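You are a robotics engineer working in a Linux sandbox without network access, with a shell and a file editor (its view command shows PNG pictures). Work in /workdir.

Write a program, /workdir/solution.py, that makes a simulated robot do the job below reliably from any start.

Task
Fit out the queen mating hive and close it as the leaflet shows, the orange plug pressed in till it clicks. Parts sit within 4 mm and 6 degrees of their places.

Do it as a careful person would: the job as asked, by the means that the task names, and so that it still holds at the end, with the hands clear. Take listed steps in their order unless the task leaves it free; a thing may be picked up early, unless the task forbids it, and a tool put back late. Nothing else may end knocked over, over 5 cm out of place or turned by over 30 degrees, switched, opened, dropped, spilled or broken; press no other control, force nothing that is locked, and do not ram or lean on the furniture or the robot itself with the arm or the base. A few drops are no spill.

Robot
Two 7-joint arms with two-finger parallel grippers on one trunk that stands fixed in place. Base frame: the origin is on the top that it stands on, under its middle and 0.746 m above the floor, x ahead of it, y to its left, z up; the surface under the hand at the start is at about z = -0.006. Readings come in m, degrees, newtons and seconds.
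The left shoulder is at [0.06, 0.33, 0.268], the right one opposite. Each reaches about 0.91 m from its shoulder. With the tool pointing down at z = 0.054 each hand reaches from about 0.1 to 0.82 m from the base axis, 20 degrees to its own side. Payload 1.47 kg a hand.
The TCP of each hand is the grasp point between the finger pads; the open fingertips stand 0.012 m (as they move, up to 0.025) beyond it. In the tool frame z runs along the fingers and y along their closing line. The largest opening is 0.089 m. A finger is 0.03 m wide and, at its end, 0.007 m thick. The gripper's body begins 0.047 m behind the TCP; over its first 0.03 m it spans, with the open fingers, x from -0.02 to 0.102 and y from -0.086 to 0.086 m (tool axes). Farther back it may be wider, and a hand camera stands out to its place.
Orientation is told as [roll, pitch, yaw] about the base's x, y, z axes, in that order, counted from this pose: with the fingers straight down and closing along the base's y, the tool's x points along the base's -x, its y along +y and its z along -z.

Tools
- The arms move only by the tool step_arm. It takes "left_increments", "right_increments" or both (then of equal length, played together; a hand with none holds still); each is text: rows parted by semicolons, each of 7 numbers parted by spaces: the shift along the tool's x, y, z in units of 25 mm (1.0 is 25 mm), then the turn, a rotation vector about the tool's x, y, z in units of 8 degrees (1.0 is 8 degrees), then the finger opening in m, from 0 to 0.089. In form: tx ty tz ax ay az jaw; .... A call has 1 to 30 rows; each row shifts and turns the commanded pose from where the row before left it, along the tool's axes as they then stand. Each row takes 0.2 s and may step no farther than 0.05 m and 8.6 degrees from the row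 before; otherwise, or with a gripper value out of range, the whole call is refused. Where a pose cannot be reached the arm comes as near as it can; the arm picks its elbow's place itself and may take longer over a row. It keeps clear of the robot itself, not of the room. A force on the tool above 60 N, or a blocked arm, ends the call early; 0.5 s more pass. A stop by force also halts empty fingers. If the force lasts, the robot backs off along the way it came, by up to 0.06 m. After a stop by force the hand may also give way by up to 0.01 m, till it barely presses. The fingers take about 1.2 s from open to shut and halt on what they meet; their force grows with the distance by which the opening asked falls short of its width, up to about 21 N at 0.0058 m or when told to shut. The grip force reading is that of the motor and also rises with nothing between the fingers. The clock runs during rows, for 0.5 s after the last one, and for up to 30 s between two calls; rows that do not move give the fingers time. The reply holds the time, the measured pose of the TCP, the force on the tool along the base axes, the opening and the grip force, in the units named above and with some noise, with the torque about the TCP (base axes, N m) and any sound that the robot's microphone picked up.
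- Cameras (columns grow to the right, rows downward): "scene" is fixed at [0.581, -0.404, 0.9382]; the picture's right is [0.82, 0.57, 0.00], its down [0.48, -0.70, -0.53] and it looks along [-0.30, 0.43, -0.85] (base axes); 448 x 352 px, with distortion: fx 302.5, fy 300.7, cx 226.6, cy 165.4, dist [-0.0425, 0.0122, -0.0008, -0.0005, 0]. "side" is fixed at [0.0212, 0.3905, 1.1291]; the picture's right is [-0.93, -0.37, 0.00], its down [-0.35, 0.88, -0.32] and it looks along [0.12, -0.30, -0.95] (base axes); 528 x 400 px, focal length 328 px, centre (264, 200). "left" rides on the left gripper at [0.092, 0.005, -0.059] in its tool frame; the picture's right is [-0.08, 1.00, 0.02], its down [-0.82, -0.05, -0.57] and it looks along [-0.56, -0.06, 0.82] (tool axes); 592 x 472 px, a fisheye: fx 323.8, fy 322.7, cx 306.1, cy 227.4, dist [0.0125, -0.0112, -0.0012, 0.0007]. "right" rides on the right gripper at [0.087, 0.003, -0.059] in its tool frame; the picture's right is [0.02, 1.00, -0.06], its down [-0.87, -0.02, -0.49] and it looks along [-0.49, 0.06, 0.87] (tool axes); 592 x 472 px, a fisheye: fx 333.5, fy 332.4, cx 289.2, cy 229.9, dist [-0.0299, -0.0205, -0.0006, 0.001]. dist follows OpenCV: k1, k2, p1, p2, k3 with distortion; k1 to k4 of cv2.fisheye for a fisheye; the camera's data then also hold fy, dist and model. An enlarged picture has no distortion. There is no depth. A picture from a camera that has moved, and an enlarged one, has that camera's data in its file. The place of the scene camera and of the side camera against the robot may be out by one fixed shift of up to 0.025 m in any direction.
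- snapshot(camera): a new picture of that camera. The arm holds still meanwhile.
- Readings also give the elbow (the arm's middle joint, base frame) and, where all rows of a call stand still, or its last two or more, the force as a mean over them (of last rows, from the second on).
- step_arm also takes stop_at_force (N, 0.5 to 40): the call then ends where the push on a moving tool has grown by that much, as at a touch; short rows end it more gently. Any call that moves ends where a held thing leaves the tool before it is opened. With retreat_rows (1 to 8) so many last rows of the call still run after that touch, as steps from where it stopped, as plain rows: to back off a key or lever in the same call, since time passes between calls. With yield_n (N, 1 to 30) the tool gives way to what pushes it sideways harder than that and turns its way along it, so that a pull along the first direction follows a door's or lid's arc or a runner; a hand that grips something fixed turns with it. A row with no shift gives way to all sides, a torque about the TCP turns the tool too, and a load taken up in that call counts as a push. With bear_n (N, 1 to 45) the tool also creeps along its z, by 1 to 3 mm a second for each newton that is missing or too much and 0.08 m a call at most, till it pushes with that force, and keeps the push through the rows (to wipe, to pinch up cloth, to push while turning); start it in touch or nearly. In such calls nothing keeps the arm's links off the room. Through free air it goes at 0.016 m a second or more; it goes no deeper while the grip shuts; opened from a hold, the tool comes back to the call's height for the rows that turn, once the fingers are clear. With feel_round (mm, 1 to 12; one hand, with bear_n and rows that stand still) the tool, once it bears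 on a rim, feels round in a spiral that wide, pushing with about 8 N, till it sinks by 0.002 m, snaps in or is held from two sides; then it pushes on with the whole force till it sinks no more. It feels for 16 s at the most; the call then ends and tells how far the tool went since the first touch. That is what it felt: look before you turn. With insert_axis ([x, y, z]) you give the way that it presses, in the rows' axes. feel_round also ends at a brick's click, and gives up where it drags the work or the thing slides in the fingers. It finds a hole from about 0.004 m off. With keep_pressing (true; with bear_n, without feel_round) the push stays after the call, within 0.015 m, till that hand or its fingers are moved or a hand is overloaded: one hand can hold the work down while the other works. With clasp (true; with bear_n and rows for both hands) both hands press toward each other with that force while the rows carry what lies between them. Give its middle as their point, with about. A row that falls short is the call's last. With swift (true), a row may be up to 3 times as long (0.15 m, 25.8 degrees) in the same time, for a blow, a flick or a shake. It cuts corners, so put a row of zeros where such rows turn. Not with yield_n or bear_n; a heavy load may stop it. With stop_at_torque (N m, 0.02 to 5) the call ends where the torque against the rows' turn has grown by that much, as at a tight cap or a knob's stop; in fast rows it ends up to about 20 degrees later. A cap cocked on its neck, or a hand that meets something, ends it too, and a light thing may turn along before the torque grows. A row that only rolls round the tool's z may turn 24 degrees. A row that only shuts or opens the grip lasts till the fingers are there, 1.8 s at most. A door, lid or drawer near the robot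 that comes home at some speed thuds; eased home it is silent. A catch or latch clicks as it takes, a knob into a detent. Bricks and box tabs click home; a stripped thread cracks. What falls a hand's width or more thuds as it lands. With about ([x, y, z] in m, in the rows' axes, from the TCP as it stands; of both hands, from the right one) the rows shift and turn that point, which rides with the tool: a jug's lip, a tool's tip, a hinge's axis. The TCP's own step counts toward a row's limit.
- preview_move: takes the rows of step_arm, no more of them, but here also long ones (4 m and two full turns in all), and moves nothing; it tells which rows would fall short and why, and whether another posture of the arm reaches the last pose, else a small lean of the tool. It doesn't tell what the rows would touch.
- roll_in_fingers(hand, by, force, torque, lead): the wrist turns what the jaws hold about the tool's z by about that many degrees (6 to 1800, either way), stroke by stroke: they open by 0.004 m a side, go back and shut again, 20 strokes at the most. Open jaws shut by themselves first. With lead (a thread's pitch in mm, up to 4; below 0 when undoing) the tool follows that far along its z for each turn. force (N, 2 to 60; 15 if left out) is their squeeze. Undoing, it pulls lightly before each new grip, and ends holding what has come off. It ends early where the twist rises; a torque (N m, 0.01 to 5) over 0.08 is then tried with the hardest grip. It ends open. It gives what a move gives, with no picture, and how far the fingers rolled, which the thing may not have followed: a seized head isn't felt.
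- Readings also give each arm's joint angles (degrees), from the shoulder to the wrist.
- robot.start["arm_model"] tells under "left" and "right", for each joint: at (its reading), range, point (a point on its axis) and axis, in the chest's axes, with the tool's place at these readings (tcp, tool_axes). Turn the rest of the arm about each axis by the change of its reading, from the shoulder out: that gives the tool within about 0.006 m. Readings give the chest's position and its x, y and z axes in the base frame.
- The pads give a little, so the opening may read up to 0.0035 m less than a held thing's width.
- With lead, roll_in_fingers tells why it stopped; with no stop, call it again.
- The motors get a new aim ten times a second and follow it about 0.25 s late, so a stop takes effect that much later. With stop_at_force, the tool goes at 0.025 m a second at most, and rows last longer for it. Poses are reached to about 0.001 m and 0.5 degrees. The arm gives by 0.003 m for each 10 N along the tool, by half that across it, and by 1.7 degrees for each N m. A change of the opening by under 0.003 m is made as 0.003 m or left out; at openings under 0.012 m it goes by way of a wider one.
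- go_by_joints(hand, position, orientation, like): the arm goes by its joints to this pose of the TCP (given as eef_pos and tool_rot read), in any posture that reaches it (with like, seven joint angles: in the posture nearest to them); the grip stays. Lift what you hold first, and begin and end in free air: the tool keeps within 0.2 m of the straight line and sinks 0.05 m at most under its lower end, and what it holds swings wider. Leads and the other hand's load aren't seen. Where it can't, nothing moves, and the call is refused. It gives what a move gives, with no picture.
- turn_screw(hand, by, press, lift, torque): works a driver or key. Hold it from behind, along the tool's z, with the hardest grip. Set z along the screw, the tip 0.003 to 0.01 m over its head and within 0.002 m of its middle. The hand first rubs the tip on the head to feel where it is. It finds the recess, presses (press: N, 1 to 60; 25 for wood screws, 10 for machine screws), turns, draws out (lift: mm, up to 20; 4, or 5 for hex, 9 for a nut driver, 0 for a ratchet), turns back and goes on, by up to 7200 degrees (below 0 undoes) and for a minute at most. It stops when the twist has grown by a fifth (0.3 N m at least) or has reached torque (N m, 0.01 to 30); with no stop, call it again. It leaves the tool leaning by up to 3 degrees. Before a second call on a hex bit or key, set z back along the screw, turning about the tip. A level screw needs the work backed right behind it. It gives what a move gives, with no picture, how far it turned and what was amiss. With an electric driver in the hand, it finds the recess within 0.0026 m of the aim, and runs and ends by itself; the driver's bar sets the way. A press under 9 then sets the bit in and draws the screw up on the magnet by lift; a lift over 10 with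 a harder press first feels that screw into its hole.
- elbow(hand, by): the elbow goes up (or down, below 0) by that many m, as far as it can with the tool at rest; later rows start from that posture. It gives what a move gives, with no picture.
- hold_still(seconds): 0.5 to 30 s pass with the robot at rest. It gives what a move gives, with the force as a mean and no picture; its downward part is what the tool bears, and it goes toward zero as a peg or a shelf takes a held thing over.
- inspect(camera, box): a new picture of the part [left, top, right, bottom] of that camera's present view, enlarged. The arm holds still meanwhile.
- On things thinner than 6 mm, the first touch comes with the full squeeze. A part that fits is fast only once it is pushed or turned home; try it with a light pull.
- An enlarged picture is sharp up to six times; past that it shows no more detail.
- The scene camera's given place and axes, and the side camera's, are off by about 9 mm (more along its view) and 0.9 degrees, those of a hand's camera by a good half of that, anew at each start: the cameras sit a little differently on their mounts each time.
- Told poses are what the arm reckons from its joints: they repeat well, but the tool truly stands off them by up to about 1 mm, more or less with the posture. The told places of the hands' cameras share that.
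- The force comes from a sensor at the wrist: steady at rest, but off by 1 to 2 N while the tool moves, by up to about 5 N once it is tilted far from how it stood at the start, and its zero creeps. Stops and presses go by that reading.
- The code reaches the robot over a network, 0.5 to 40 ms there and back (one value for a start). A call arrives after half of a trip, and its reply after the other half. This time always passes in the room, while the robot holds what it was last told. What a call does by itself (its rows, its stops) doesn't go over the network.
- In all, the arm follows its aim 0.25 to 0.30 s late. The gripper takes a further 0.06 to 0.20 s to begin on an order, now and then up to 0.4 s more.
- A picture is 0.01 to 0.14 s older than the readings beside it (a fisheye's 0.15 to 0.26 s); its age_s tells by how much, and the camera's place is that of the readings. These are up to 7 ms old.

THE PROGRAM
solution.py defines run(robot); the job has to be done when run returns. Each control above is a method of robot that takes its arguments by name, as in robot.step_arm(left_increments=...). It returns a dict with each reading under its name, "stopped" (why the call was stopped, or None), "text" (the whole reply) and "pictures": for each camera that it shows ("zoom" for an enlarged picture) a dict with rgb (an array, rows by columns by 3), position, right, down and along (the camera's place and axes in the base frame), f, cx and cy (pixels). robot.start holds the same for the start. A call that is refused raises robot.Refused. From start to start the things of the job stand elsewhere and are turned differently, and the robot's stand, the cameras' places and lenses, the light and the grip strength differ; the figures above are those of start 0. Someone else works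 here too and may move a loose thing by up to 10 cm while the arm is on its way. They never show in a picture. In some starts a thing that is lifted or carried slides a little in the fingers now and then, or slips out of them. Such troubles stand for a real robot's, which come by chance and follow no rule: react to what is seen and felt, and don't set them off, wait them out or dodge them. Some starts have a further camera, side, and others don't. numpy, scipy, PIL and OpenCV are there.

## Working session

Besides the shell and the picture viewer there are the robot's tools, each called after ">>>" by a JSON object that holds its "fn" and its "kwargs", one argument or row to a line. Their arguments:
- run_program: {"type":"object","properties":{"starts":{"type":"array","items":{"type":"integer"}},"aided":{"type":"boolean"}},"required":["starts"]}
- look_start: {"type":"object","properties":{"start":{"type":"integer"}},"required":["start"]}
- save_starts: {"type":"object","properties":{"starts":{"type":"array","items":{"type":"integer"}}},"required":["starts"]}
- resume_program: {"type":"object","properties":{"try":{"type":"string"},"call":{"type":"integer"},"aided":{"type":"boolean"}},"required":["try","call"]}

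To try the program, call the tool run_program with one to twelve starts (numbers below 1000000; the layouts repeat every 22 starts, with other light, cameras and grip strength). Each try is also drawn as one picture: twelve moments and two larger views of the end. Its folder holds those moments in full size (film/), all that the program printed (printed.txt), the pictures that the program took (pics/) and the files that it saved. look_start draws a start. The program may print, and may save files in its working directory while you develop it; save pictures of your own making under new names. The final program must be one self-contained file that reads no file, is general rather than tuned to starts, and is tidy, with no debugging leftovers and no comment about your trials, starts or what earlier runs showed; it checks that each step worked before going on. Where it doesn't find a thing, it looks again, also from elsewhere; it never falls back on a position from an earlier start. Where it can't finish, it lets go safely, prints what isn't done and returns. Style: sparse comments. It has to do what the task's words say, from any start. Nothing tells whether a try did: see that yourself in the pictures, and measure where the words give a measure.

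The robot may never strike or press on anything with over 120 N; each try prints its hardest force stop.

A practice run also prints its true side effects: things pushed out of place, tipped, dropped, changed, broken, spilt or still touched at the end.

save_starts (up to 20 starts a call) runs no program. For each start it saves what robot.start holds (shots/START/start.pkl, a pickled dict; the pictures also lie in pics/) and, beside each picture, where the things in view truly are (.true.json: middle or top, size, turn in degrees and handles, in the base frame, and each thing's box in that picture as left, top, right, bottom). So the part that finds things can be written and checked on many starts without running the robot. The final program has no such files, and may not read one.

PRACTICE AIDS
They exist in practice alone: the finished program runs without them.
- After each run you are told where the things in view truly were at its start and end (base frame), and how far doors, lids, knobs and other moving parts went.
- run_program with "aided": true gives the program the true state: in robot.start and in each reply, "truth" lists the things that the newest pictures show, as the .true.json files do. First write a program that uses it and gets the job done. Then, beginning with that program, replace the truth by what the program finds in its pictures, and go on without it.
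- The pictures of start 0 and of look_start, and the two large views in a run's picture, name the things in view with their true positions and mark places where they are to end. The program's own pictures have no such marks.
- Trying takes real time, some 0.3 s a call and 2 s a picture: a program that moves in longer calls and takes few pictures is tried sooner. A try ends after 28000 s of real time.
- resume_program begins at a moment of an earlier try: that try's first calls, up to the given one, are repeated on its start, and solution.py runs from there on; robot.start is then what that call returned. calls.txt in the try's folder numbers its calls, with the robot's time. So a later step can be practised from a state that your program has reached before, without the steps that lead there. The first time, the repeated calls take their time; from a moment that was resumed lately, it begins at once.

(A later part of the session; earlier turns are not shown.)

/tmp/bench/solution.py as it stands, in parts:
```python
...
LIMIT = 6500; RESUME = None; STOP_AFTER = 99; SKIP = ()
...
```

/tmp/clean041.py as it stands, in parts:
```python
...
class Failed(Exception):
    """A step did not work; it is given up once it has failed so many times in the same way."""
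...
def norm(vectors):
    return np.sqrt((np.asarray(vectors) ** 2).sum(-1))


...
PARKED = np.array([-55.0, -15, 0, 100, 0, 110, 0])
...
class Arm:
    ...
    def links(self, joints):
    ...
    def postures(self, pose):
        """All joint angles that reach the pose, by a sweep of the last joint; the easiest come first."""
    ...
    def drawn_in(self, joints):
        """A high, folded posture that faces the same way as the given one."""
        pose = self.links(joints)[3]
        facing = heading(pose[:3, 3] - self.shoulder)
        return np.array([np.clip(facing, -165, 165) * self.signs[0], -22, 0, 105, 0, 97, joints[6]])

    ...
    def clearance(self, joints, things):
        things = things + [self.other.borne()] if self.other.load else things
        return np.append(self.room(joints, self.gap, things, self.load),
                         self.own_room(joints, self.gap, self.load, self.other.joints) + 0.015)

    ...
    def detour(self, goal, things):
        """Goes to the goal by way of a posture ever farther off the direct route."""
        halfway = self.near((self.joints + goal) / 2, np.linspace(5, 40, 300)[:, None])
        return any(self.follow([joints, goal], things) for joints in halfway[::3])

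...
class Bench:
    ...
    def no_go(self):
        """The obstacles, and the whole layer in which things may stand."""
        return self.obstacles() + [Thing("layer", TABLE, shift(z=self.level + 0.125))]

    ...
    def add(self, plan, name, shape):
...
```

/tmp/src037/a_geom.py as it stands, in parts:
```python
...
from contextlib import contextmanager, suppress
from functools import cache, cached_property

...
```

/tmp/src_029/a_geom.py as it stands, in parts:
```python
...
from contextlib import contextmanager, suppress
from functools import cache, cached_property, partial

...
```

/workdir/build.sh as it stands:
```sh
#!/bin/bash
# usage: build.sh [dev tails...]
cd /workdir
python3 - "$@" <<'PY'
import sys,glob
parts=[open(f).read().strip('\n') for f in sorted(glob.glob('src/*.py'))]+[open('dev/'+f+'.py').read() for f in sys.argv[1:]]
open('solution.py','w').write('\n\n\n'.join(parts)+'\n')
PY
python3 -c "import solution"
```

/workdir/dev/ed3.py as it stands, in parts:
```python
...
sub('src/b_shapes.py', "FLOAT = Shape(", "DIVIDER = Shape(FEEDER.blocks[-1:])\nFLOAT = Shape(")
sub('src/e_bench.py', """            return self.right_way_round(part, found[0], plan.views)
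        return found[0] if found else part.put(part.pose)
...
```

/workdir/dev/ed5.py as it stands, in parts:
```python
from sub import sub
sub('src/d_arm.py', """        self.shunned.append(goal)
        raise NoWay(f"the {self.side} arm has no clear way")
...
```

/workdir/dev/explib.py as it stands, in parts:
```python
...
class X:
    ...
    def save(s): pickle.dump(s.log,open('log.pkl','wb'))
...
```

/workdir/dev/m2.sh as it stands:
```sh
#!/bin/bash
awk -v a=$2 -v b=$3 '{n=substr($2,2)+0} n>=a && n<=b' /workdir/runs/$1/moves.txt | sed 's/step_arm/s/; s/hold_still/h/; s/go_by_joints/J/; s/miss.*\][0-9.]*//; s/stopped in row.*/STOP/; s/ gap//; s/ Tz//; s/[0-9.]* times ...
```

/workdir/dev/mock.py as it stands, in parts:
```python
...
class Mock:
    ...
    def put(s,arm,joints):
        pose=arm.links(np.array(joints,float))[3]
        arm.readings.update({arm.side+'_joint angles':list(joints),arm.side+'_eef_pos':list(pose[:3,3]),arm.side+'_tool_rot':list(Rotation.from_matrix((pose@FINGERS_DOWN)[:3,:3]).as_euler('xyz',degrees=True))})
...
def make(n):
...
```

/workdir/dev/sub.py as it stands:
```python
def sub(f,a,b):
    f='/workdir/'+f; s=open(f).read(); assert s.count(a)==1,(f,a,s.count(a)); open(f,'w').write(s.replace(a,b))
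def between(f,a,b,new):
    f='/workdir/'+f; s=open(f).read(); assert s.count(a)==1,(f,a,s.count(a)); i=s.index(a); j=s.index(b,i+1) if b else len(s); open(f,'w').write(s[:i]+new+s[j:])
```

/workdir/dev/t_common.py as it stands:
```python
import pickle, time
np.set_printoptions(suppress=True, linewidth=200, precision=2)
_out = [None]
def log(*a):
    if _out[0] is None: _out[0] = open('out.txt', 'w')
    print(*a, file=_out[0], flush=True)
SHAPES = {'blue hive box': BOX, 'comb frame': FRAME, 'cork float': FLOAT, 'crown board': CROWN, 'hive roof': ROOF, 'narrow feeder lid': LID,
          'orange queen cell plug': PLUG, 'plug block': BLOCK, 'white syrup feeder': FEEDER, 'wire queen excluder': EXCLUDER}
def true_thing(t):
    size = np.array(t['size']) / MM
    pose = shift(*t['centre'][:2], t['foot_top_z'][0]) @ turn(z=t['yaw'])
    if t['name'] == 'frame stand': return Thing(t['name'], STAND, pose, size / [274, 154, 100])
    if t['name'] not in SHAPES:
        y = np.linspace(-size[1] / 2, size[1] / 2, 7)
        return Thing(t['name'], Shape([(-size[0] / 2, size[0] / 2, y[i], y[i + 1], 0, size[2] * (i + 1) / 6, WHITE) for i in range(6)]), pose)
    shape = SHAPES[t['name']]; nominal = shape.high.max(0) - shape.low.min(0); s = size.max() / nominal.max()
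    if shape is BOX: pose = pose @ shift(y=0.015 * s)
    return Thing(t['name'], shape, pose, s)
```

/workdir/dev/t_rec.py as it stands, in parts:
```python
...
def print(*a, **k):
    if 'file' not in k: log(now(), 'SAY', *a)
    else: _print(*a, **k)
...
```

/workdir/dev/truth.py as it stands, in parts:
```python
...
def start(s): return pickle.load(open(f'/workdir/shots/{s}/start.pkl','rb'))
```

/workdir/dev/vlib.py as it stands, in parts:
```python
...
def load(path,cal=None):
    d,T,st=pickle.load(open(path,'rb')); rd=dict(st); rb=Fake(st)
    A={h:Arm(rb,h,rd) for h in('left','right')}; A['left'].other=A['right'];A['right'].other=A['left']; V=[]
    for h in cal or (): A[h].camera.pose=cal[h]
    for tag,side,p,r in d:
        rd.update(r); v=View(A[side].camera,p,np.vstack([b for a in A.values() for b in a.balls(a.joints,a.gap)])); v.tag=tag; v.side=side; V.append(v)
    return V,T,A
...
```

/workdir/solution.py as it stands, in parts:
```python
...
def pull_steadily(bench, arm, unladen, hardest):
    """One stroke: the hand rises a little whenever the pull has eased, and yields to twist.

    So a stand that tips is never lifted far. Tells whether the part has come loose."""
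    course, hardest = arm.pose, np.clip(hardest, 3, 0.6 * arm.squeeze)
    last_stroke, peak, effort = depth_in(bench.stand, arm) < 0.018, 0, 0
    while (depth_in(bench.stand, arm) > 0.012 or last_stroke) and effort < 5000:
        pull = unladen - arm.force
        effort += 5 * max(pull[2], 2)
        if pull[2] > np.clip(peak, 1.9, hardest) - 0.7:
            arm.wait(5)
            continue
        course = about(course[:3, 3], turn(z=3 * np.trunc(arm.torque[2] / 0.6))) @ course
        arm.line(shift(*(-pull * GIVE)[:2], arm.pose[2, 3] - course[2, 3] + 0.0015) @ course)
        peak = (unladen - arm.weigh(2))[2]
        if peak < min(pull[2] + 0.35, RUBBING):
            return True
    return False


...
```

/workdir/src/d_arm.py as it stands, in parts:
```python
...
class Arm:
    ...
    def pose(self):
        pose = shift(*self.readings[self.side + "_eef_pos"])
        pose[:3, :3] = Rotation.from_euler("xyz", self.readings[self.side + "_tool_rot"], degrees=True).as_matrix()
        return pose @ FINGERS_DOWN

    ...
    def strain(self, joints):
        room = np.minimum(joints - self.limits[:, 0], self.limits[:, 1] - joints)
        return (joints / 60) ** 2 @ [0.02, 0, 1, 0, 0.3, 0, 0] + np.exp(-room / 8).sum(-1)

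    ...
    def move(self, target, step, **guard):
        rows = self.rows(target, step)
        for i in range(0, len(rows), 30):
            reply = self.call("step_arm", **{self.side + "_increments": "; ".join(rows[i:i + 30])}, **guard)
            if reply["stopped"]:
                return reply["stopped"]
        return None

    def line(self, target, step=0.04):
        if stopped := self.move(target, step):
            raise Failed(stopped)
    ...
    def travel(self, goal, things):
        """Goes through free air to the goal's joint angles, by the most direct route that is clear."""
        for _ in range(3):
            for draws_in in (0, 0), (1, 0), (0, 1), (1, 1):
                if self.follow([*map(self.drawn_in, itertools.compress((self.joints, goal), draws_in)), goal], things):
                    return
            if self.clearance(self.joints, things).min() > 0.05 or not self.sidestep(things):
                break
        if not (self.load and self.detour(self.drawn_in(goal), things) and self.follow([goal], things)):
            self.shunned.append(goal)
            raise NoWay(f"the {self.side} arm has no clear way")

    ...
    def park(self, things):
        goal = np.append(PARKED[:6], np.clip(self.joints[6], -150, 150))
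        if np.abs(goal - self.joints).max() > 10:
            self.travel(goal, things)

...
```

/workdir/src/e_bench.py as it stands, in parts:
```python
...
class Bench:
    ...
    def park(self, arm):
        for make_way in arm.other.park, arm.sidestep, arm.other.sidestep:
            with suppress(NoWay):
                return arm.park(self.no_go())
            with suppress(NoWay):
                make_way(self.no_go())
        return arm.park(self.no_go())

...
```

>>> {"fn": "resume_program", "kwargs": {
  "try": "042_start359",
  "call": 1
}}

```text
start 359: the program ran to its end; ended at 34 s after 17 calls; force stops 0; side effects: none; picture: runs/045_start359/film.png
truly, at the start (base frame, m): blue hive box middle [0.369, -0.037, 0.049], turned -97.0 degrees; comb frame middle [0.42, -0.329, 0.049], turned -63.0 degrees; comb frame middle [0.44, -0.384, 0.049], turned -73.0 degrees; comb frame middle [0.455, -0.43, 0.049], turned -68.0 degrees; comb frame middle [0.471, -0.481, 0.049], turned -64.0 degrees; wire queen excluder middle [0.404, -0.284, 0.046], turned -71.0 degrees; white syrup feeder middle [0.141, -0.111, 0.039], turned -153.0 degrees; cork float middle [0.258, -0.396, 0.035], turned 43.0 degrees; cork float middle [0.133, -0.515, 0.035], turned 40.0 degrees; crown board middle [0.253, 0.36, 0.004], turned 11.0 degrees; narrow feeder lid middle [0.403, 0.165, 0.004], turned -91.0 degrees; hive roof middle [0.519, 0.326, 0.029], turned 76.0 degrees; orange queen cell plug middle [0.536, 0.06, 0.001], turned 133.0 degrees; plug block middle [0.28, 0.13, 0.009], turned -48.0 degrees; frame stand middle [0.436, -0.376, 0.039], turned -71.0 degrees
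truly, at the end (base frame, m): blue hive box middle [0.369, -0.037, 0.049], turned -97.0 degrees; comb frame middle [0.42, -0.329, 0.049], turned -63.0 degrees; comb frame middle [0.44, -0.384, 0.049], turned -73.0 degrees; comb frame middle [0.455, -0.43, 0.049], turned -68.0 degrees; comb frame middle [0.471, -0.481, 0.049], turned -64.0 degrees; wire queen excluder middle [0.404, -0.284, 0.046], turned -71.0 degrees; white syrup feeder middle [0.141, -0.111, 0.039], turned -153.0 degrees; cork float middle [0.258, -0.396, 0.035], turned 43.0 degrees; cork float middle [0.133, -0.515, 0.035], turned 40.0 degrees; crown board middle [0.253, 0.36, 0.004], turned 11.0 degrees; narrow feeder lid middle [0.403, 0.165, 0.004], turned -91.0 degrees; hive roof middle [0.519, 0.326, 0.029], turned 76.0 degrees; orange queen cell plug middle [0.536, 0.06, 0.001], turned 133.0 degrees
```

```bash
cd /workdir && d=$(ls -td runs/* | head -1); echo $d; cut -c1-330 $d/out.txt | head -50
```

```text
runs/045_start359
right go_by_joints [ -52.  -15.   -3.  100.   -0.  110. -138.] [ 0.24 -0.59  0.41] None [ -55.  -15.    0.  100.    0.  110. -138.]
left go_by_joints [  -2.  -15.   -6.  106.   -2.   97. -141.] [0.41 0.39 0.38] None [  -3.  -16.   -6.  106.   -2.   97. -141.]
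left go_by_joints [ -52.  -15.   -2.  100.   -0.  110. -140.] [0.24 0.59 0.41] None [ -55.  -15.    0.  100.    0.  110. -141.]
left step_arm [ -52.  -15.   -2.  100.   -0.  110. -140.] [0.24 0.59 0.41] None []
right step_arm [ -52.  -15.   -3.  100.   -0.  110. -138.] [ 0.24 -0.59  0.41] None []
left go_by_joints [ -9.  -6.   6. 104.   0.  90.  -5.] [0.47 0.35 0.34] None [ -3.  -6.  -0. 104.  -0.  90.  -5.]
left go_by_joints [ 44.   3.   5. 108.   0.  70. 131.] [ 0.38 -0.04  0.27] None [ 47.   3.   2. 108.   0.  70. 131.]
right go_by_joints [   9.  -39.    7.  108.   -4.  108. -137.] [ 0.29 -0.28  0.48] None [   9.  -39.    6.  108.   -4.  108. -137.]
right go_by_joints [  3.  52. 174. 106. -39. 146. -60.] [ 0.07 -0.18  0.52] None [  71.  -64.   15.  116.   -8.  106. -136.]
right hold_still [  3.  52. 173. 106. -39. 146. -60.] [ 0.07 -0.18  0.52] None []
right step_arm [  3.  52. 173. 106. -39. 146. -60.] [ 0.07 -0.18  0.52] None []
PARK
left go_by_joints [  1.  -6.  -3. 104.  -0.  90. 132.] [0.47 0.35 0.34] None [ -6.  -6.   2. 104.   0.  90. 131.]
left go_by_joints [-54. -15.  -1. 100.  -0. 110. 131.] [0.24 0.59 0.41] None [-55. -15.   0. 100.   0. 110. 131.]
right go_by_joints [  5.  51. 170. 107. -44. 150. -47.] [ 0.09 -0.16  0.52] None [  5.  51. 170. 108. -44. 150. -47.]
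left go_by_joints [-52. -16.   6. 101.  -6. 114. 145.] [0.25 0.56 0.42] None [-53. -17.   6. 101.  -6. 113. 144.]
the right arm has no clear way
```

```bash
cd /workdir && ./build.sh && cat > dev/k2.py <<'E'
from mock import *
R,B=make(359); L,Rt=B.arms; q=np.array([3,52,173,106,-39,146,-60.]); R.put(Rt,q)
names=[t.name for t in B.no_go()]+['own']
goal=np.append(PARKED[:6],-60)
for j in np.linspace(q,goal,12):
    c=Rt.clearance(j,B.no_go()); print(np.round(j),Rt.links(j)[3][:3,3],names[c.argmin()],round(c.min(),3))
t=time.time(); print(Rt.detour(Rt.drawn_in(goal),B.no_go()),time.time()-t)
E
cd dev && python k2.py; cd ..; python - <<'E'
# how often does go_by_joints end in another posture?  (views' joints with big q3)
import glob,pickle,numpy as np
n=0;odd=[]
for f in sorted(glob.glob('runs/03[4-7]*/rec.pkl')):
    try:R=pickle.load(open(f,'rb'))
    except Exception as e: continue
    for v in R['views']:
        q=np.array(v['rd'][v['side']+'_joint angles']); n+=1
        if abs(q[2])>100 or q[1]<-60: odd.append((f.split('/')[1],v['n'],v['side'],np.round(q).astype(int).tolist(),np.round(v['rd'][v['side']+'_eef_pos'],2).tolist()))
print(n,len(odd),sum(abs(o[3][2])>100 for o in odd))
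for o in [o for o in odd if abs(o[3][2])>100][:12]+odd[:8]: print(o)
E
```

```text
[  3.  52. 173. 106. -39. 146. -60.] [ 0.07 -0.18  0.52] arm's foot 0.058
[ -2.  46. 157. 105. -35. 143. -60.] [ 0.07 -0.14  0.48] arm's foot 0.058
[ -8.  40. 142. 105. -32. 139. -60.] [ 0.1  -0.1   0.44] own 0.019
[-13.  34. 126. 104. -28. 136. -60.] [ 0.14 -0.09  0.4 ] arm's foot 0.058
[-18.  28. 110. 104. -25. 133. -60.] [ 0.2  -0.1   0.36] arm's foot 0.058
[-23.  22.  94. 103. -21. 130. -60.] [ 0.25 -0.13  0.33] arm's foot 0.058
[-29.  15.  79. 103. -18. 126. -60.] [ 0.31 -0.18  0.32] arm's foot 0.058
[-34.   9.  63. 102. -14. 123. -60.] [ 0.35 -0.25  0.31] arm's foot 0.058
[-39.   3.  47. 102. -11. 120. -60.] [ 0.36 -0.34  0.32] arm's foot 0.058
[-44.  -3.  31. 101.  -7. 117. -60.] [ 0.36 -0.43  0.35] arm's foot 0.058
[-50.  -9.  16. 101.  -4. 113. -60.] [ 0.32 -0.52  0.38] arm's foot 0.058
[-55. -15.   0. 100.   0. 110. -60.] [ 0.24 -0.59  0.41] arm's foot 0.058
   J right [-16.  31. 132.  98. -28. 132. -60.]
   J right [-35.  10.  91.  90. -17. 118. -59.]
   J right [-45.  -6.  45.  98.  -8. 107. -60.]
   J right [-55. -22.   0. 105.   0.  97. -60.]
True 0.1759653091430664
5812 297 7
('035_start249', 919, 'left', [-46, -31, 115, 158, -16, 58, 170], [0.26, 0.28, 0.05])
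('035_start249', 1020, 'right', [-22, 51, 174, 106, -43, 136, -83], [0.11, -0.16, 0.54])
('035_start249', 1026, 'right', [-22, 51, 174, 106, -43, 136, -83], [0.11, -0.16, 0.54])
('035_start249', 1037, 'right', [-22, 51, 174, 106, -43, 136, -83], [0.11, -0.16, 0.54])
('036_start249', 645, 'right', [0, 53, 175, 103, -42, 148, -67], [0.09, -0.18, 0.54])
('036_start249', 651, 'right', [0, 53, 175, 103, -42, 148, -67], [0.09, -0.18, 0.54])
('036_start249', 662, 'right', [0, 53, 175, 103, -42, 148, -67], [0.09, -0.18, 0.54])
('034_start207', 20, 'right', [-47, -62, -1, 126, -5, 96, 11], [0.17, -0.49, 0.46])
('034_start207', 58, 'left', [76, -62, -16, 165, 119, -65, -95], [0.32, 0.3, 0.26])
('034_start207', 72, 'left', [-93, -81, 4, 167, 1, 89, 32], [0.05, 0.48, 0.23])
('034_start207', 79, 'left', [35, -66, 0, 164, 5, 82, -82], [0.2, 0.21, 0.22])
('034_start207', 133, 'left', [18, -73, 8, 165, -24, 61, 54], [0.33, 0.3, 0.3])
('034_start208', 20, 'right', [-48, -66, -2, 128, -5, 98, 9], [0.15, -0.48, 0.46])
('034_start208', 101, 'right', [22, -80, 0, 177, 1, 42, 0], [0.33, -0.22, 0.27])
('034_start213', 31, 'right', [44, -64, 1, 128, 5, 97, -12], [0.17, -0.18, 0.46])
```

```bash
cd /workdir/dev && cat > k3.py <<'E'
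from mock import *
R,B=make(359); L,Rt=B.arms
for q in ([70.53,-63.78,15.36,115.81,-8.36,106.11,-136.],[3,52,173,106,-39,146,-60.],[-22,51,174,106,-43,136,-83.]):
    e,c,w,p=Rt.links(np.array(q)); print(e,w-Rt.shoulder,p[:3,3], Rt.postures(p)[0])
rows=[];S=[]
for f in sorted(glob.glob('../runs/03[3-7]*/rec.pkl')+glob.glob('../runs/040*/rec.pkl')):
    try:X=pickle.load(open(f,'rb'))
    except Exception as e: continue
    for v in X['views']:
        a=B.arms[v['side']=='right']; q=np.array(v['rd'][v['side']+'_joint angles']); w=a.links(q)[2]-a.shoulder
        rows.append((round(float(norm(w[:2])),3),f.split('/')[2],v['n'],v['side'],np.round(q).astype(int).tolist()))
        S.append([v['rd'][s+'_joint angles'] for s in ('left','right')])
np.save('/tmp/states.npy',np.array(S))
seen=set()
for r in sorted(rows):
    k=(r[1],tuple(r[4]))
    if k not in seen and len(seen)<14: seen.add(k); print(r)
print([ (d,sum(r[0]<d for r in rows)) for d in (.03,.05,.08,.1,.12)])
E
python k3.py
```

```text
[-0.03 -0.55  0.44] [-0.11  0.01  0.44] [ 0.07 -0.18  0.52] [  70.53  -63.78   15.36  115.81   -8.36  106.11 -136.  ]
[ 0.26 -0.31  0.49] [-0.03  0.05  0.48] [ 0.07 -0.18  0.52] [  69.79  -63.06   15.75  115.17   -8.08  106.25 -135.  ]
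[ 0.24 -0.4   0.49] [-0.02  0.05  0.48] [ 0.11 -0.16  0.53] [  70.28  -57.03   13.1   112.84  -12.72  103.73 -135.  ]
(0.004, '040_start257', 166, 'right', [61, -86, 1, 154, 6, 99, -125])
(0.01, '035_start271', 7, 'left', [-46, -68, -1, 128, -5, 100, 12])
(0.014, '035_start262', 20, 'right', [-41, -66, 0, 127, -6, 100, 17])
(0.014, '040_start290', 114, 'right', [-28, -89, 0, 154, -4, 98, 59])
(0.017, '037_start335', 20, 'right', [-40, -66, 0, 127, -6, 100, 18])
(0.017, '040_start335', 20, 'right', [-41, -66, 0, 127, -6, 100, 17])
(0.018, '034_start235', 100, 'right', [-24, -100, 1, 177, 8, 64, -10])
(0.019, '033_start198', 7, 'left', [-36, -66, 1, 127, -7, 100, 22])
(0.019, '034_start227', 21, 'right', [-50, -67, -2, 128, -5, 99, 7])
(0.019, '034_start244', 5, 'left', [-44, -66, -1, 127, -6, 99, 13])
(0.019, '035_start268', 7, 'left', [-56, -67, -2, 128, -4, 99, 2])
(0.019, '036_start306', 20, 'right', [-45, -66, -1, 127, -6, 99, 12])
(0.02, '033_start201', 20, 'right', [-38, -65, 1, 126, -7, 100, 20])
(0.02, '036_start306', 227, 'right', [-45, -65, -1, 127, -6, 99, 13])
[(0.03, 38), (0.05, 129), (0.08, 332), (0.1, 451), (0.12, 622)]
```

```bash
cd /workdir/dev && PYTHONPATH=. python - <<'E'
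from sub import sub
sub('src/d_arm.py','''            if reply["stopped"]:
                raise Failed(reply["stopped"])

    def clearance''','''            if reply["stopped"]:
                raise Failed(reply["stopped"])
        if np.abs(goal - self.joints)[:6].max() > 90:
            self.shunned.append(goal)

    def clearance''')
sub('src/d_arm.py','''        if not (self.load and self.detour(''','''        awkward = self.load or self.strain(self.joints) > 2
        if not (awkward and self.detour(''')
E
cd .. && ./build.sh && cd dev && cat > k4.py <<'E'
from mock import *
R,B=make(359); L,Rt=B.arms
R.put(L,[46.85,2.69,1.91,107.52,0.12,69.93,131.]); R.put(Rt,[3,52,173,106,-39,146,-60.]); B.park(Rt); R.verbose=False
S=np.load('/tmp/states.npy'); rng=np.random.default_rng(1)
both=[s for s in S if min(np.abs(s[i][:6]-PARKED[:6]).max() for i in (0,1))>15]; print(len(both))
bad=0;t=time.time()
for s in [*both[::3],*S[rng.choice(len(S),200)]]:
    for a in B.arms:
        R.put(L,s[0]);R.put(Rt,s[1])
        try:B.park(a)
        except NoWay: bad+=1; print('stuck',a.side,np.round(s).tolist())
print('recorded',bad,time.time()-t)
bad=n=0
while n<150:
    R.put(L,PARKED); q=rng.uniform(*np.clip(Rt.limits,-178,178).T); R.put(Rt,q)
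    if Rt.clearance(q,B.no_go()).min()<.03 or Rt.pose[2,2]>0.3 or Rt.pose[0,3]<0: continue
    n+=1
    try:B.park(Rt)
    except NoWay: bad+=1; print('stuck',np.round(q),round(Rt.strain(q),1))
print('random',bad,time.time()-t)
E
python k4.py | tail -30
```

```text
   J right [-21.  38. 126.  86. -30. 157. -31.]
   J right [-44.  24.  79.  66. -20. 168.  -2.]
   J right [-50.   1.  40.  86. -10. 132. -31.]
   J right [-55. -22.   0. 105.   0.  97. -60.]
   J right [-55. -15.   0. 100.   0. 110. -60.]
2470
stuck right [[60.0, 14.0, 1.0, 90.0, -0.0, 75.0, 144.0], [140.0, 18.0, 57.0, 46.0, -39.0, 165.0, -16.0]]
stuck right [[60.0, 14.0, 1.0, 93.0, -1.0, 73.0, 144.0], [140.0, 18.0, 57.0, 46.0, -39.0, 165.0, -16.0]]
stuck left [[126.0, -45.0, 11.0, 160.0, -14.0, 89.0, 118.0], [-52.0, -15.0, -3.0, 100.0, -0.0, 95.0, -112.0]]
stuck right [[-53.0, -15.0, -1.0, 100.0, -0.0, 110.0, 103.0], [122.0, -41.0, 11.0, 163.0, -22.0, 86.0, 138.0]]
recorded 4 88.85408663749695
stuck [ 142.   86.  148.  166.   31.   42. -162.] 6.7
stuck [168. -81.  46.  34. -58. -14. 114.] 1.5
stuck [-134.  -51. -169.   70.  -49.   -6.  -40.] 8.7
stuck [ 150.    0.  163.  136.  -86.  -68. -165.] 8.8
random 4 140.31857681274414
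```

```bash
cd /workdir/dev && PYTHONPATH=. python - <<'E'
from sub import sub
sub('src/e_bench.py','''arm.other.park, arm.sidestep, arm.other.sidestep:''','''arm.other.park, arm.sidestep, arm.other.sidestep, partial(arm.detour, PARKED):''')
sub('src/a_geom.py','''from functools import cache, cached_property''','''from functools import cache, cached_property, partial''')
E
cd .. && ./build.sh && cd dev && cat > k5.py <<'E'
from mock import *
R,B=make(359); L,Rt=B.arms; R.verbose=False
for i,s in [(1,[[60.0, 14.0, 1.0, 90.0, -0.0, 75.0, 144.0], [140.0, 18.0, 57.0, 46.0, -39.0, 165.0, -16.0]]),(0,[[126.0, -45.0, 11.0, 160.0, -14.0, 89.0, 118.0], [-52.0, -15.0, -3.0, 100.0, -0.0, 95.0, -112.0]]),(1,[[-53.0, -15.0, -1.0, 100.0, -0.0, 110.0, 103.0], [122.0, -41.0, 11.0, 163.0, -22.0, 86.0, 138.0]]),(1,[PARKED,[168.,-81.,46.,34.,-58.,-14.,114.]])]:
    R.put(L,s[0]);R.put(Rt,s[1]); a=B.arms[i]; t=time.time(); c=a.clearance(a.joints,B.no_go()); print(a.pose[:3,3],([t.name for t in B.no_go()]+['own'])[c.argmin()],c.min())
    try:B.park(a); print('ok',time.time()-t)
    except NoWay: print('stuck',np.round(a.joints))
E
python k5.py
```

```text
[-0.2  -0.23  0.56] arm's foot 0.05810000000000001
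ok 2.35888934135437
[0.01 0.18 0.2 ] own 0.049103635270283164
ok 2.5200130939483643
[ 0.05 -0.16  0.18] layer 0.04010486290977243
ok 2.664842367172241
[ 0.81 -0.75  0.49] wall 0.05420822934754982
ok 1.8031940460205078
```

```bash
cd /workdir; for d in runs/033_* runs/037_* runs/030_*; do n=${d##*start}; echo "$d L$((n%22)) $(tail -1 $d/calls.txt | cut -d' ' -f1,2) $(grep -h -o 'Stopped: .\{0,50\}\|TIME UP' $d/out.txt | head -1) $(stat -c %y $d/out.txt | cut -c12-16)"; done | grep -v 030_; for d in runs/042_*; do echo -n "${d##*start} $(stat -c %y $d/calls.txt | cut -c12-16); "; done
```

```text
runs/033_start198 L0 1000 2186.5  08:16
runs/033_start199 L1 1041 2259.6  08:25
runs/033_start201 L3 1429 5678.1 TIME UP 09:27
runs/033_start203 L5 1254 3227.5  08:31
runs/033_start204 L6 1919 5445.5  09:03
runs/033_start206 L8 2042 5809.8  09:05
runs/033_start209 L11 1612 5037.8  09:13
runs/033_start210 L12 1092 2819.2  08:26
runs/033_start212 L14 1403 2658.4 Stopped: the excluder could not be put in its place. Not do 08:32
runs/033_start215 L17 1384 4979.5 TIME UP 09:25
runs/033_start216 L18 1057 2330.9  08:25
runs/033_start219 L21 1370 3718.0  09:02
runs/037_start330 L0 457 1004.2 Stopped: the feeder could not be put in its place. Not done 12:11
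runs/037_start331 L1 1726 5229.1  13:48
runs/037_start335 L5 1137 2767.7  12:47
runs/037_start336 L6 1657 4802.7  13:09
runs/037_start338 L8 1877 7200.4 TIME UP 13:45
runs/037_start341 L11 1190 3535.8  12:56
runs/037_start342 L12 1615 4791.6  13:41
runs/037_start343 L13 1194 2728.1  12:43
runs/037_start348 L18 1117 2711.5  12:38
runs/037_start351 L21 1225 2555.1  12:47
354 00:00; 356 00:00; 357 00:00; 359 00:00; 361 00:00; 362 00:00; 363 00:00; 365 00:00; 367 00:00; 370 00:00; 372 00:00; 373 00:00; 
```

```bash
cd /workdir && for n in 201 212 215; do echo == $n; grep 'STEP\|SAY\|PLAN\|TIME\|LEANT' runs/033_start$n/out.txt | tail -9 | cut -c1-150; done; dev/m2.sh 033_start201 1415 1429 | tail -8
```

```text
== 201
 402 #218 SAY excluder: the excluder is pinched in the stand
 409 #223 PLAN 4 excluder  right to box slant 0/0 drop 6 cost 11.6 
 746 #351 STEP 4 frame
 746 #351 PLAN 5 frame  right to box slant 0/0 drop 2 cost 0.1 
 752 #355 SAY frame: the frame is not where it was
 846 #413 PLAN 6 frame  right to box slant 0/0 drop 2 cost 0.1 
 898 #427 SAY frame: the frame is pinched in the stand
 905 #432 PLAN 7 frame  right to box slant 1/0 drop 2 cost 1.3 pull 8.5 at [-95 63 131] slant 40
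5678 #1433 TIME UP
== 212
2144 #1041 PLAN 12 excluder  right to box slant 0/15 drop 0 cost 1.2 
2271 #1129 SAY excluder: the excluder does not go in
2286 #1141 STEP 0 feeder
2286 #1141 PLAN 13 feeder  left to box slant 30/30 drop 0 cost 2.0 
2316 #1161 SAY feeder: the box is not where it was
2385 #1230 PLAN 14 feeder  left to box slant 0/30 drop 0 cost 1.8 
2419 #1249 PLAN 15 excluder  right to box slant 0/15 drop 0 cost 1.2 
2534 #1328 SAY excluder: the excluder does not go in
2536 #1330 SAY Stopped: the excluder could not be put in its place. Not done: excluder, frame, frame, frame, frame, lid, crown board, plug, roof.
== 215
 435 #248 SAY excluder: the excluder is pinched in the stand
 442 #253 PLAN 4 excluder  left to box slant 0/0 drop 5 cost 1.7 pull 12.0 at [27 -65 129] slant 20
1455 #563 SAY excluder: the excluder slipped out of the fingers
1489 #585 PLAN 5 excluder  left to box slant 12/15 drop 4 cost 1.8 pull 12.0 at [26 -65 129] slant 20
1658 #689 STEP 4 frame
1658 #689 PLAN 6 frame  right to box slant 0/0 drop 1 cost 0.0 
2046 #744 SAY frame: the frame is pinched in the stand
2053 #749 PLAN 7 frame  right to box slant 1/0 drop 1 cost 1.4 pull 8.2 at [-28 -67 129] slant 40
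4980 #1384 TIME UP
5617 #1422 r h [422 -617 180.3] [-0.5 0.6 -5.1] 21.7 0.18 
5623 #1423 r h [422 -617 180.3] [-0.5 0.6 -5.2] 21.7 0.20 
5628 #1424 r h [422 -617 180.3] [-0.5 0.5 -5.1] 21.7 0.18 
5634 #1425 r h [422 -617 180.3] [-0.5 0.6 -5.1] 21.7 0.19 
5639 #1426 r h [422 -617 180.3] [-0.5 0.5 -5.0] 21.7 0.18 
5645 #1427 r h [422 -617 180.3] [-0.6 0.5 -5.2] 21.7 0.19 
5650 #1428 r h [422 -617 180.3] [-0.6 0.5 -5.1] 21.7 0.19 
5656 #1429 r h [422 -617 180.3] [-0.7 0.5 -5.2] 21.7 0.21 
```

```bash
cd /workdir && cat > dev/t_jam.py <<'E'
SKIP = (0, 1, 2, 3); LIMIT = 1100
_run2 = run
def run(robot):
    robot.start["pictures"] = {s: robot.snapshot(camera=s)["pictures"][s] for s in ("left", "right")}
    _run2(robot)
E
./build.sh t_common t_rec t_jam && sed -i 's/effort < 5000/effort < 150/' solution.py && grep -c 'effort < 150' solution.py
```

```text
1
```

>>> {"fn": "resume_program", "kwargs": {
  "try": "033_start201",
  "call": 1
}}

```text
start 201: the program ran to its end; ended at 552 s after 272 calls; force stops 0; side effects: none; picture: runs/046_start201/film.png
truly, at the start (base frame, m): blue hive box middle [0.404, -0.225, 0.057], turned -119.0 degrees; comb frame middle [0.341, -0.546, 0.057], turned -81.0 degrees; comb frame middle [0.35, -0.595, 0.057], turned -81.0 degrees; comb frame middle [0.358, -0.645, 0.057], turned -81.0 degrees; comb frame middle [0.366, -0.694, 0.057], turned -81.0 degrees; wire queen excluder middle [0.334, -0.5, 0.054], turned -81.0 degrees; white syrup feeder middle [0.115, -0.617, 0.046], turned 2.0 degrees; cork float middle [0.224, -0.306, 0.042], turned 124.0 degrees; cork float middle [0.193, -0.684, 0.042], turned -75.0 degrees; crown board middle [0.29, 0.16, 0.006], turned -177.0 degrees; narrow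 feeder lid middle [0.125, -0.031, 0.006], turned 7.0 degrees; hive roof middle [0.56, 0.107, 0.034], turned -2.0 degrees; orange queen cell plug middle [0.118, -0.212, 0.002], turned 169.0 degrees; leaflet middle [0.688, -0.226, 0.118], turned -88.0 degrees; plug block middle [0.216, -0.075, 0.012], turned -93.0 degrees; frame stand middle [0.349, -0.595, 0.038], turned -81.0 degrees
truly, at the end (base frame, m): blue hive box middle [0.404, -0.225, 0.057], turned -119.0 degrees; comb frame middle [0.342, -0.546, 0.055], turned -80.0 degrees; comb frame middle [0.35, -0.595, 0.055], turned -80.0 degrees; comb frame middle [0.358, -0.644, 0.059], turned -80.0 degrees; comb frame middle [0.366, -0.693, 0.055], turned -80.0 degrees; wire queen excluder middle [0.334, -0.5, 0.053], turned -80.0 degrees; white syrup feeder middle [0.115, -0.617, 0.046], turned 2.0 degrees; cork float middle [0.224, -0.306, 0.042], turned 124.0 degrees; cork float middle [0.193, -0.684, 0.042], turned -75.0 degrees; crown board middle [0.29, 0.16, 0.006], turned -177.0 degrees; narrow feeder lid middle [0.125, -0.031, 0.006], turned 7.0 degrees; hive roof middle [0.56, 0.107, 0.034], turned -2.0 degrees; orange queen cell plug middle [0.118, -0.212, 0.002], turned 169.0 degrees; frame stand middle [0.35, -0.594, 0.038], turned -80.0 degrees
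```

```bash
cd /workdir && d=$(ls -td runs/* | head -1); echo $d; grep 'STEP\|SAY\|PLAN\|TIME\|LEANT\|END\|Error' $d/out.txt | cut -c1-170; tail -3 $d/moves.txt | cut -c1-120; ./build.sh
```

```text
runs/046_start201
 259 #136 STEP 4 frame
 259 #136 PLAN 0 frame  right to box slant 0/0 drop 0 cost 0.0 
 281 #149 SAY frame: the frame is pinched in the stand
 288 #154 PLAN 1 frame  right to box slant 1/0 drop 0 cost 5.9 pull 3.2 at [-137 43 131] slant 40
 526 #248 SAY frame: the frame sticks fast between the stand's rails
 535 #253 SAY Stopped: the frame could not be put in its place. Not done: frame, frame, frame, frame, lid, crown board, plug, roof.
 552 #270 END
 548 #268 l go_by_joints [692.6 273.7 324.8] [-0.3 -0.3 0.5] gap 60.4 Tz -0.01  
 550 #269 l go_by_joints [243.8 591.0 413.8] [-0.3 -0.5 0.4] gap 60.4 Tz -0.02  
 552 #270 r go_by_joints [242.4 -590.9 413.1] [0.3 -0.9 0.3] gap 60.0 Tz -0.03  
```

```bash
cd /workdir && diff /tmp/clean041.py solution.py; awk 'length>120' solution.py | wc -l; tail -3 solution.py; cp solution.py /tmp/clean047.py
```

```text
7c7
< from functools import cache, cached_property
---
> from functools import cache, cached_property, partial
903a904,905
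>         if np.abs(goal - self.joints)[:6].max() > 90:
>             self.shunned.append(goal)
930c932,933
<         if not (self.load and self.detour(self.drawn_in(goal), things) and self.follow([goal], things)):
---
>         awkward = self.load or self.strain(self.joints) > 2
>         if not (awkward and self.detour(self.drawn_in(goal), things) and self.follow([goal], things)):
1010c1013
<         for make_way in arm.other.park, arm.sidestep, arm.other.sidestep:
---
>         for make_way in arm.other.park, arm.sidestep, arm.other.sidestep, partial(arm.detour, PARKED):
0
        undone = [step.name for step in STEPS if step not in bench.fitted.values()]
        print(f"Stopped: {trouble}. Not done: {', '.join(undone)}.")
    clear_hands(bench)
```

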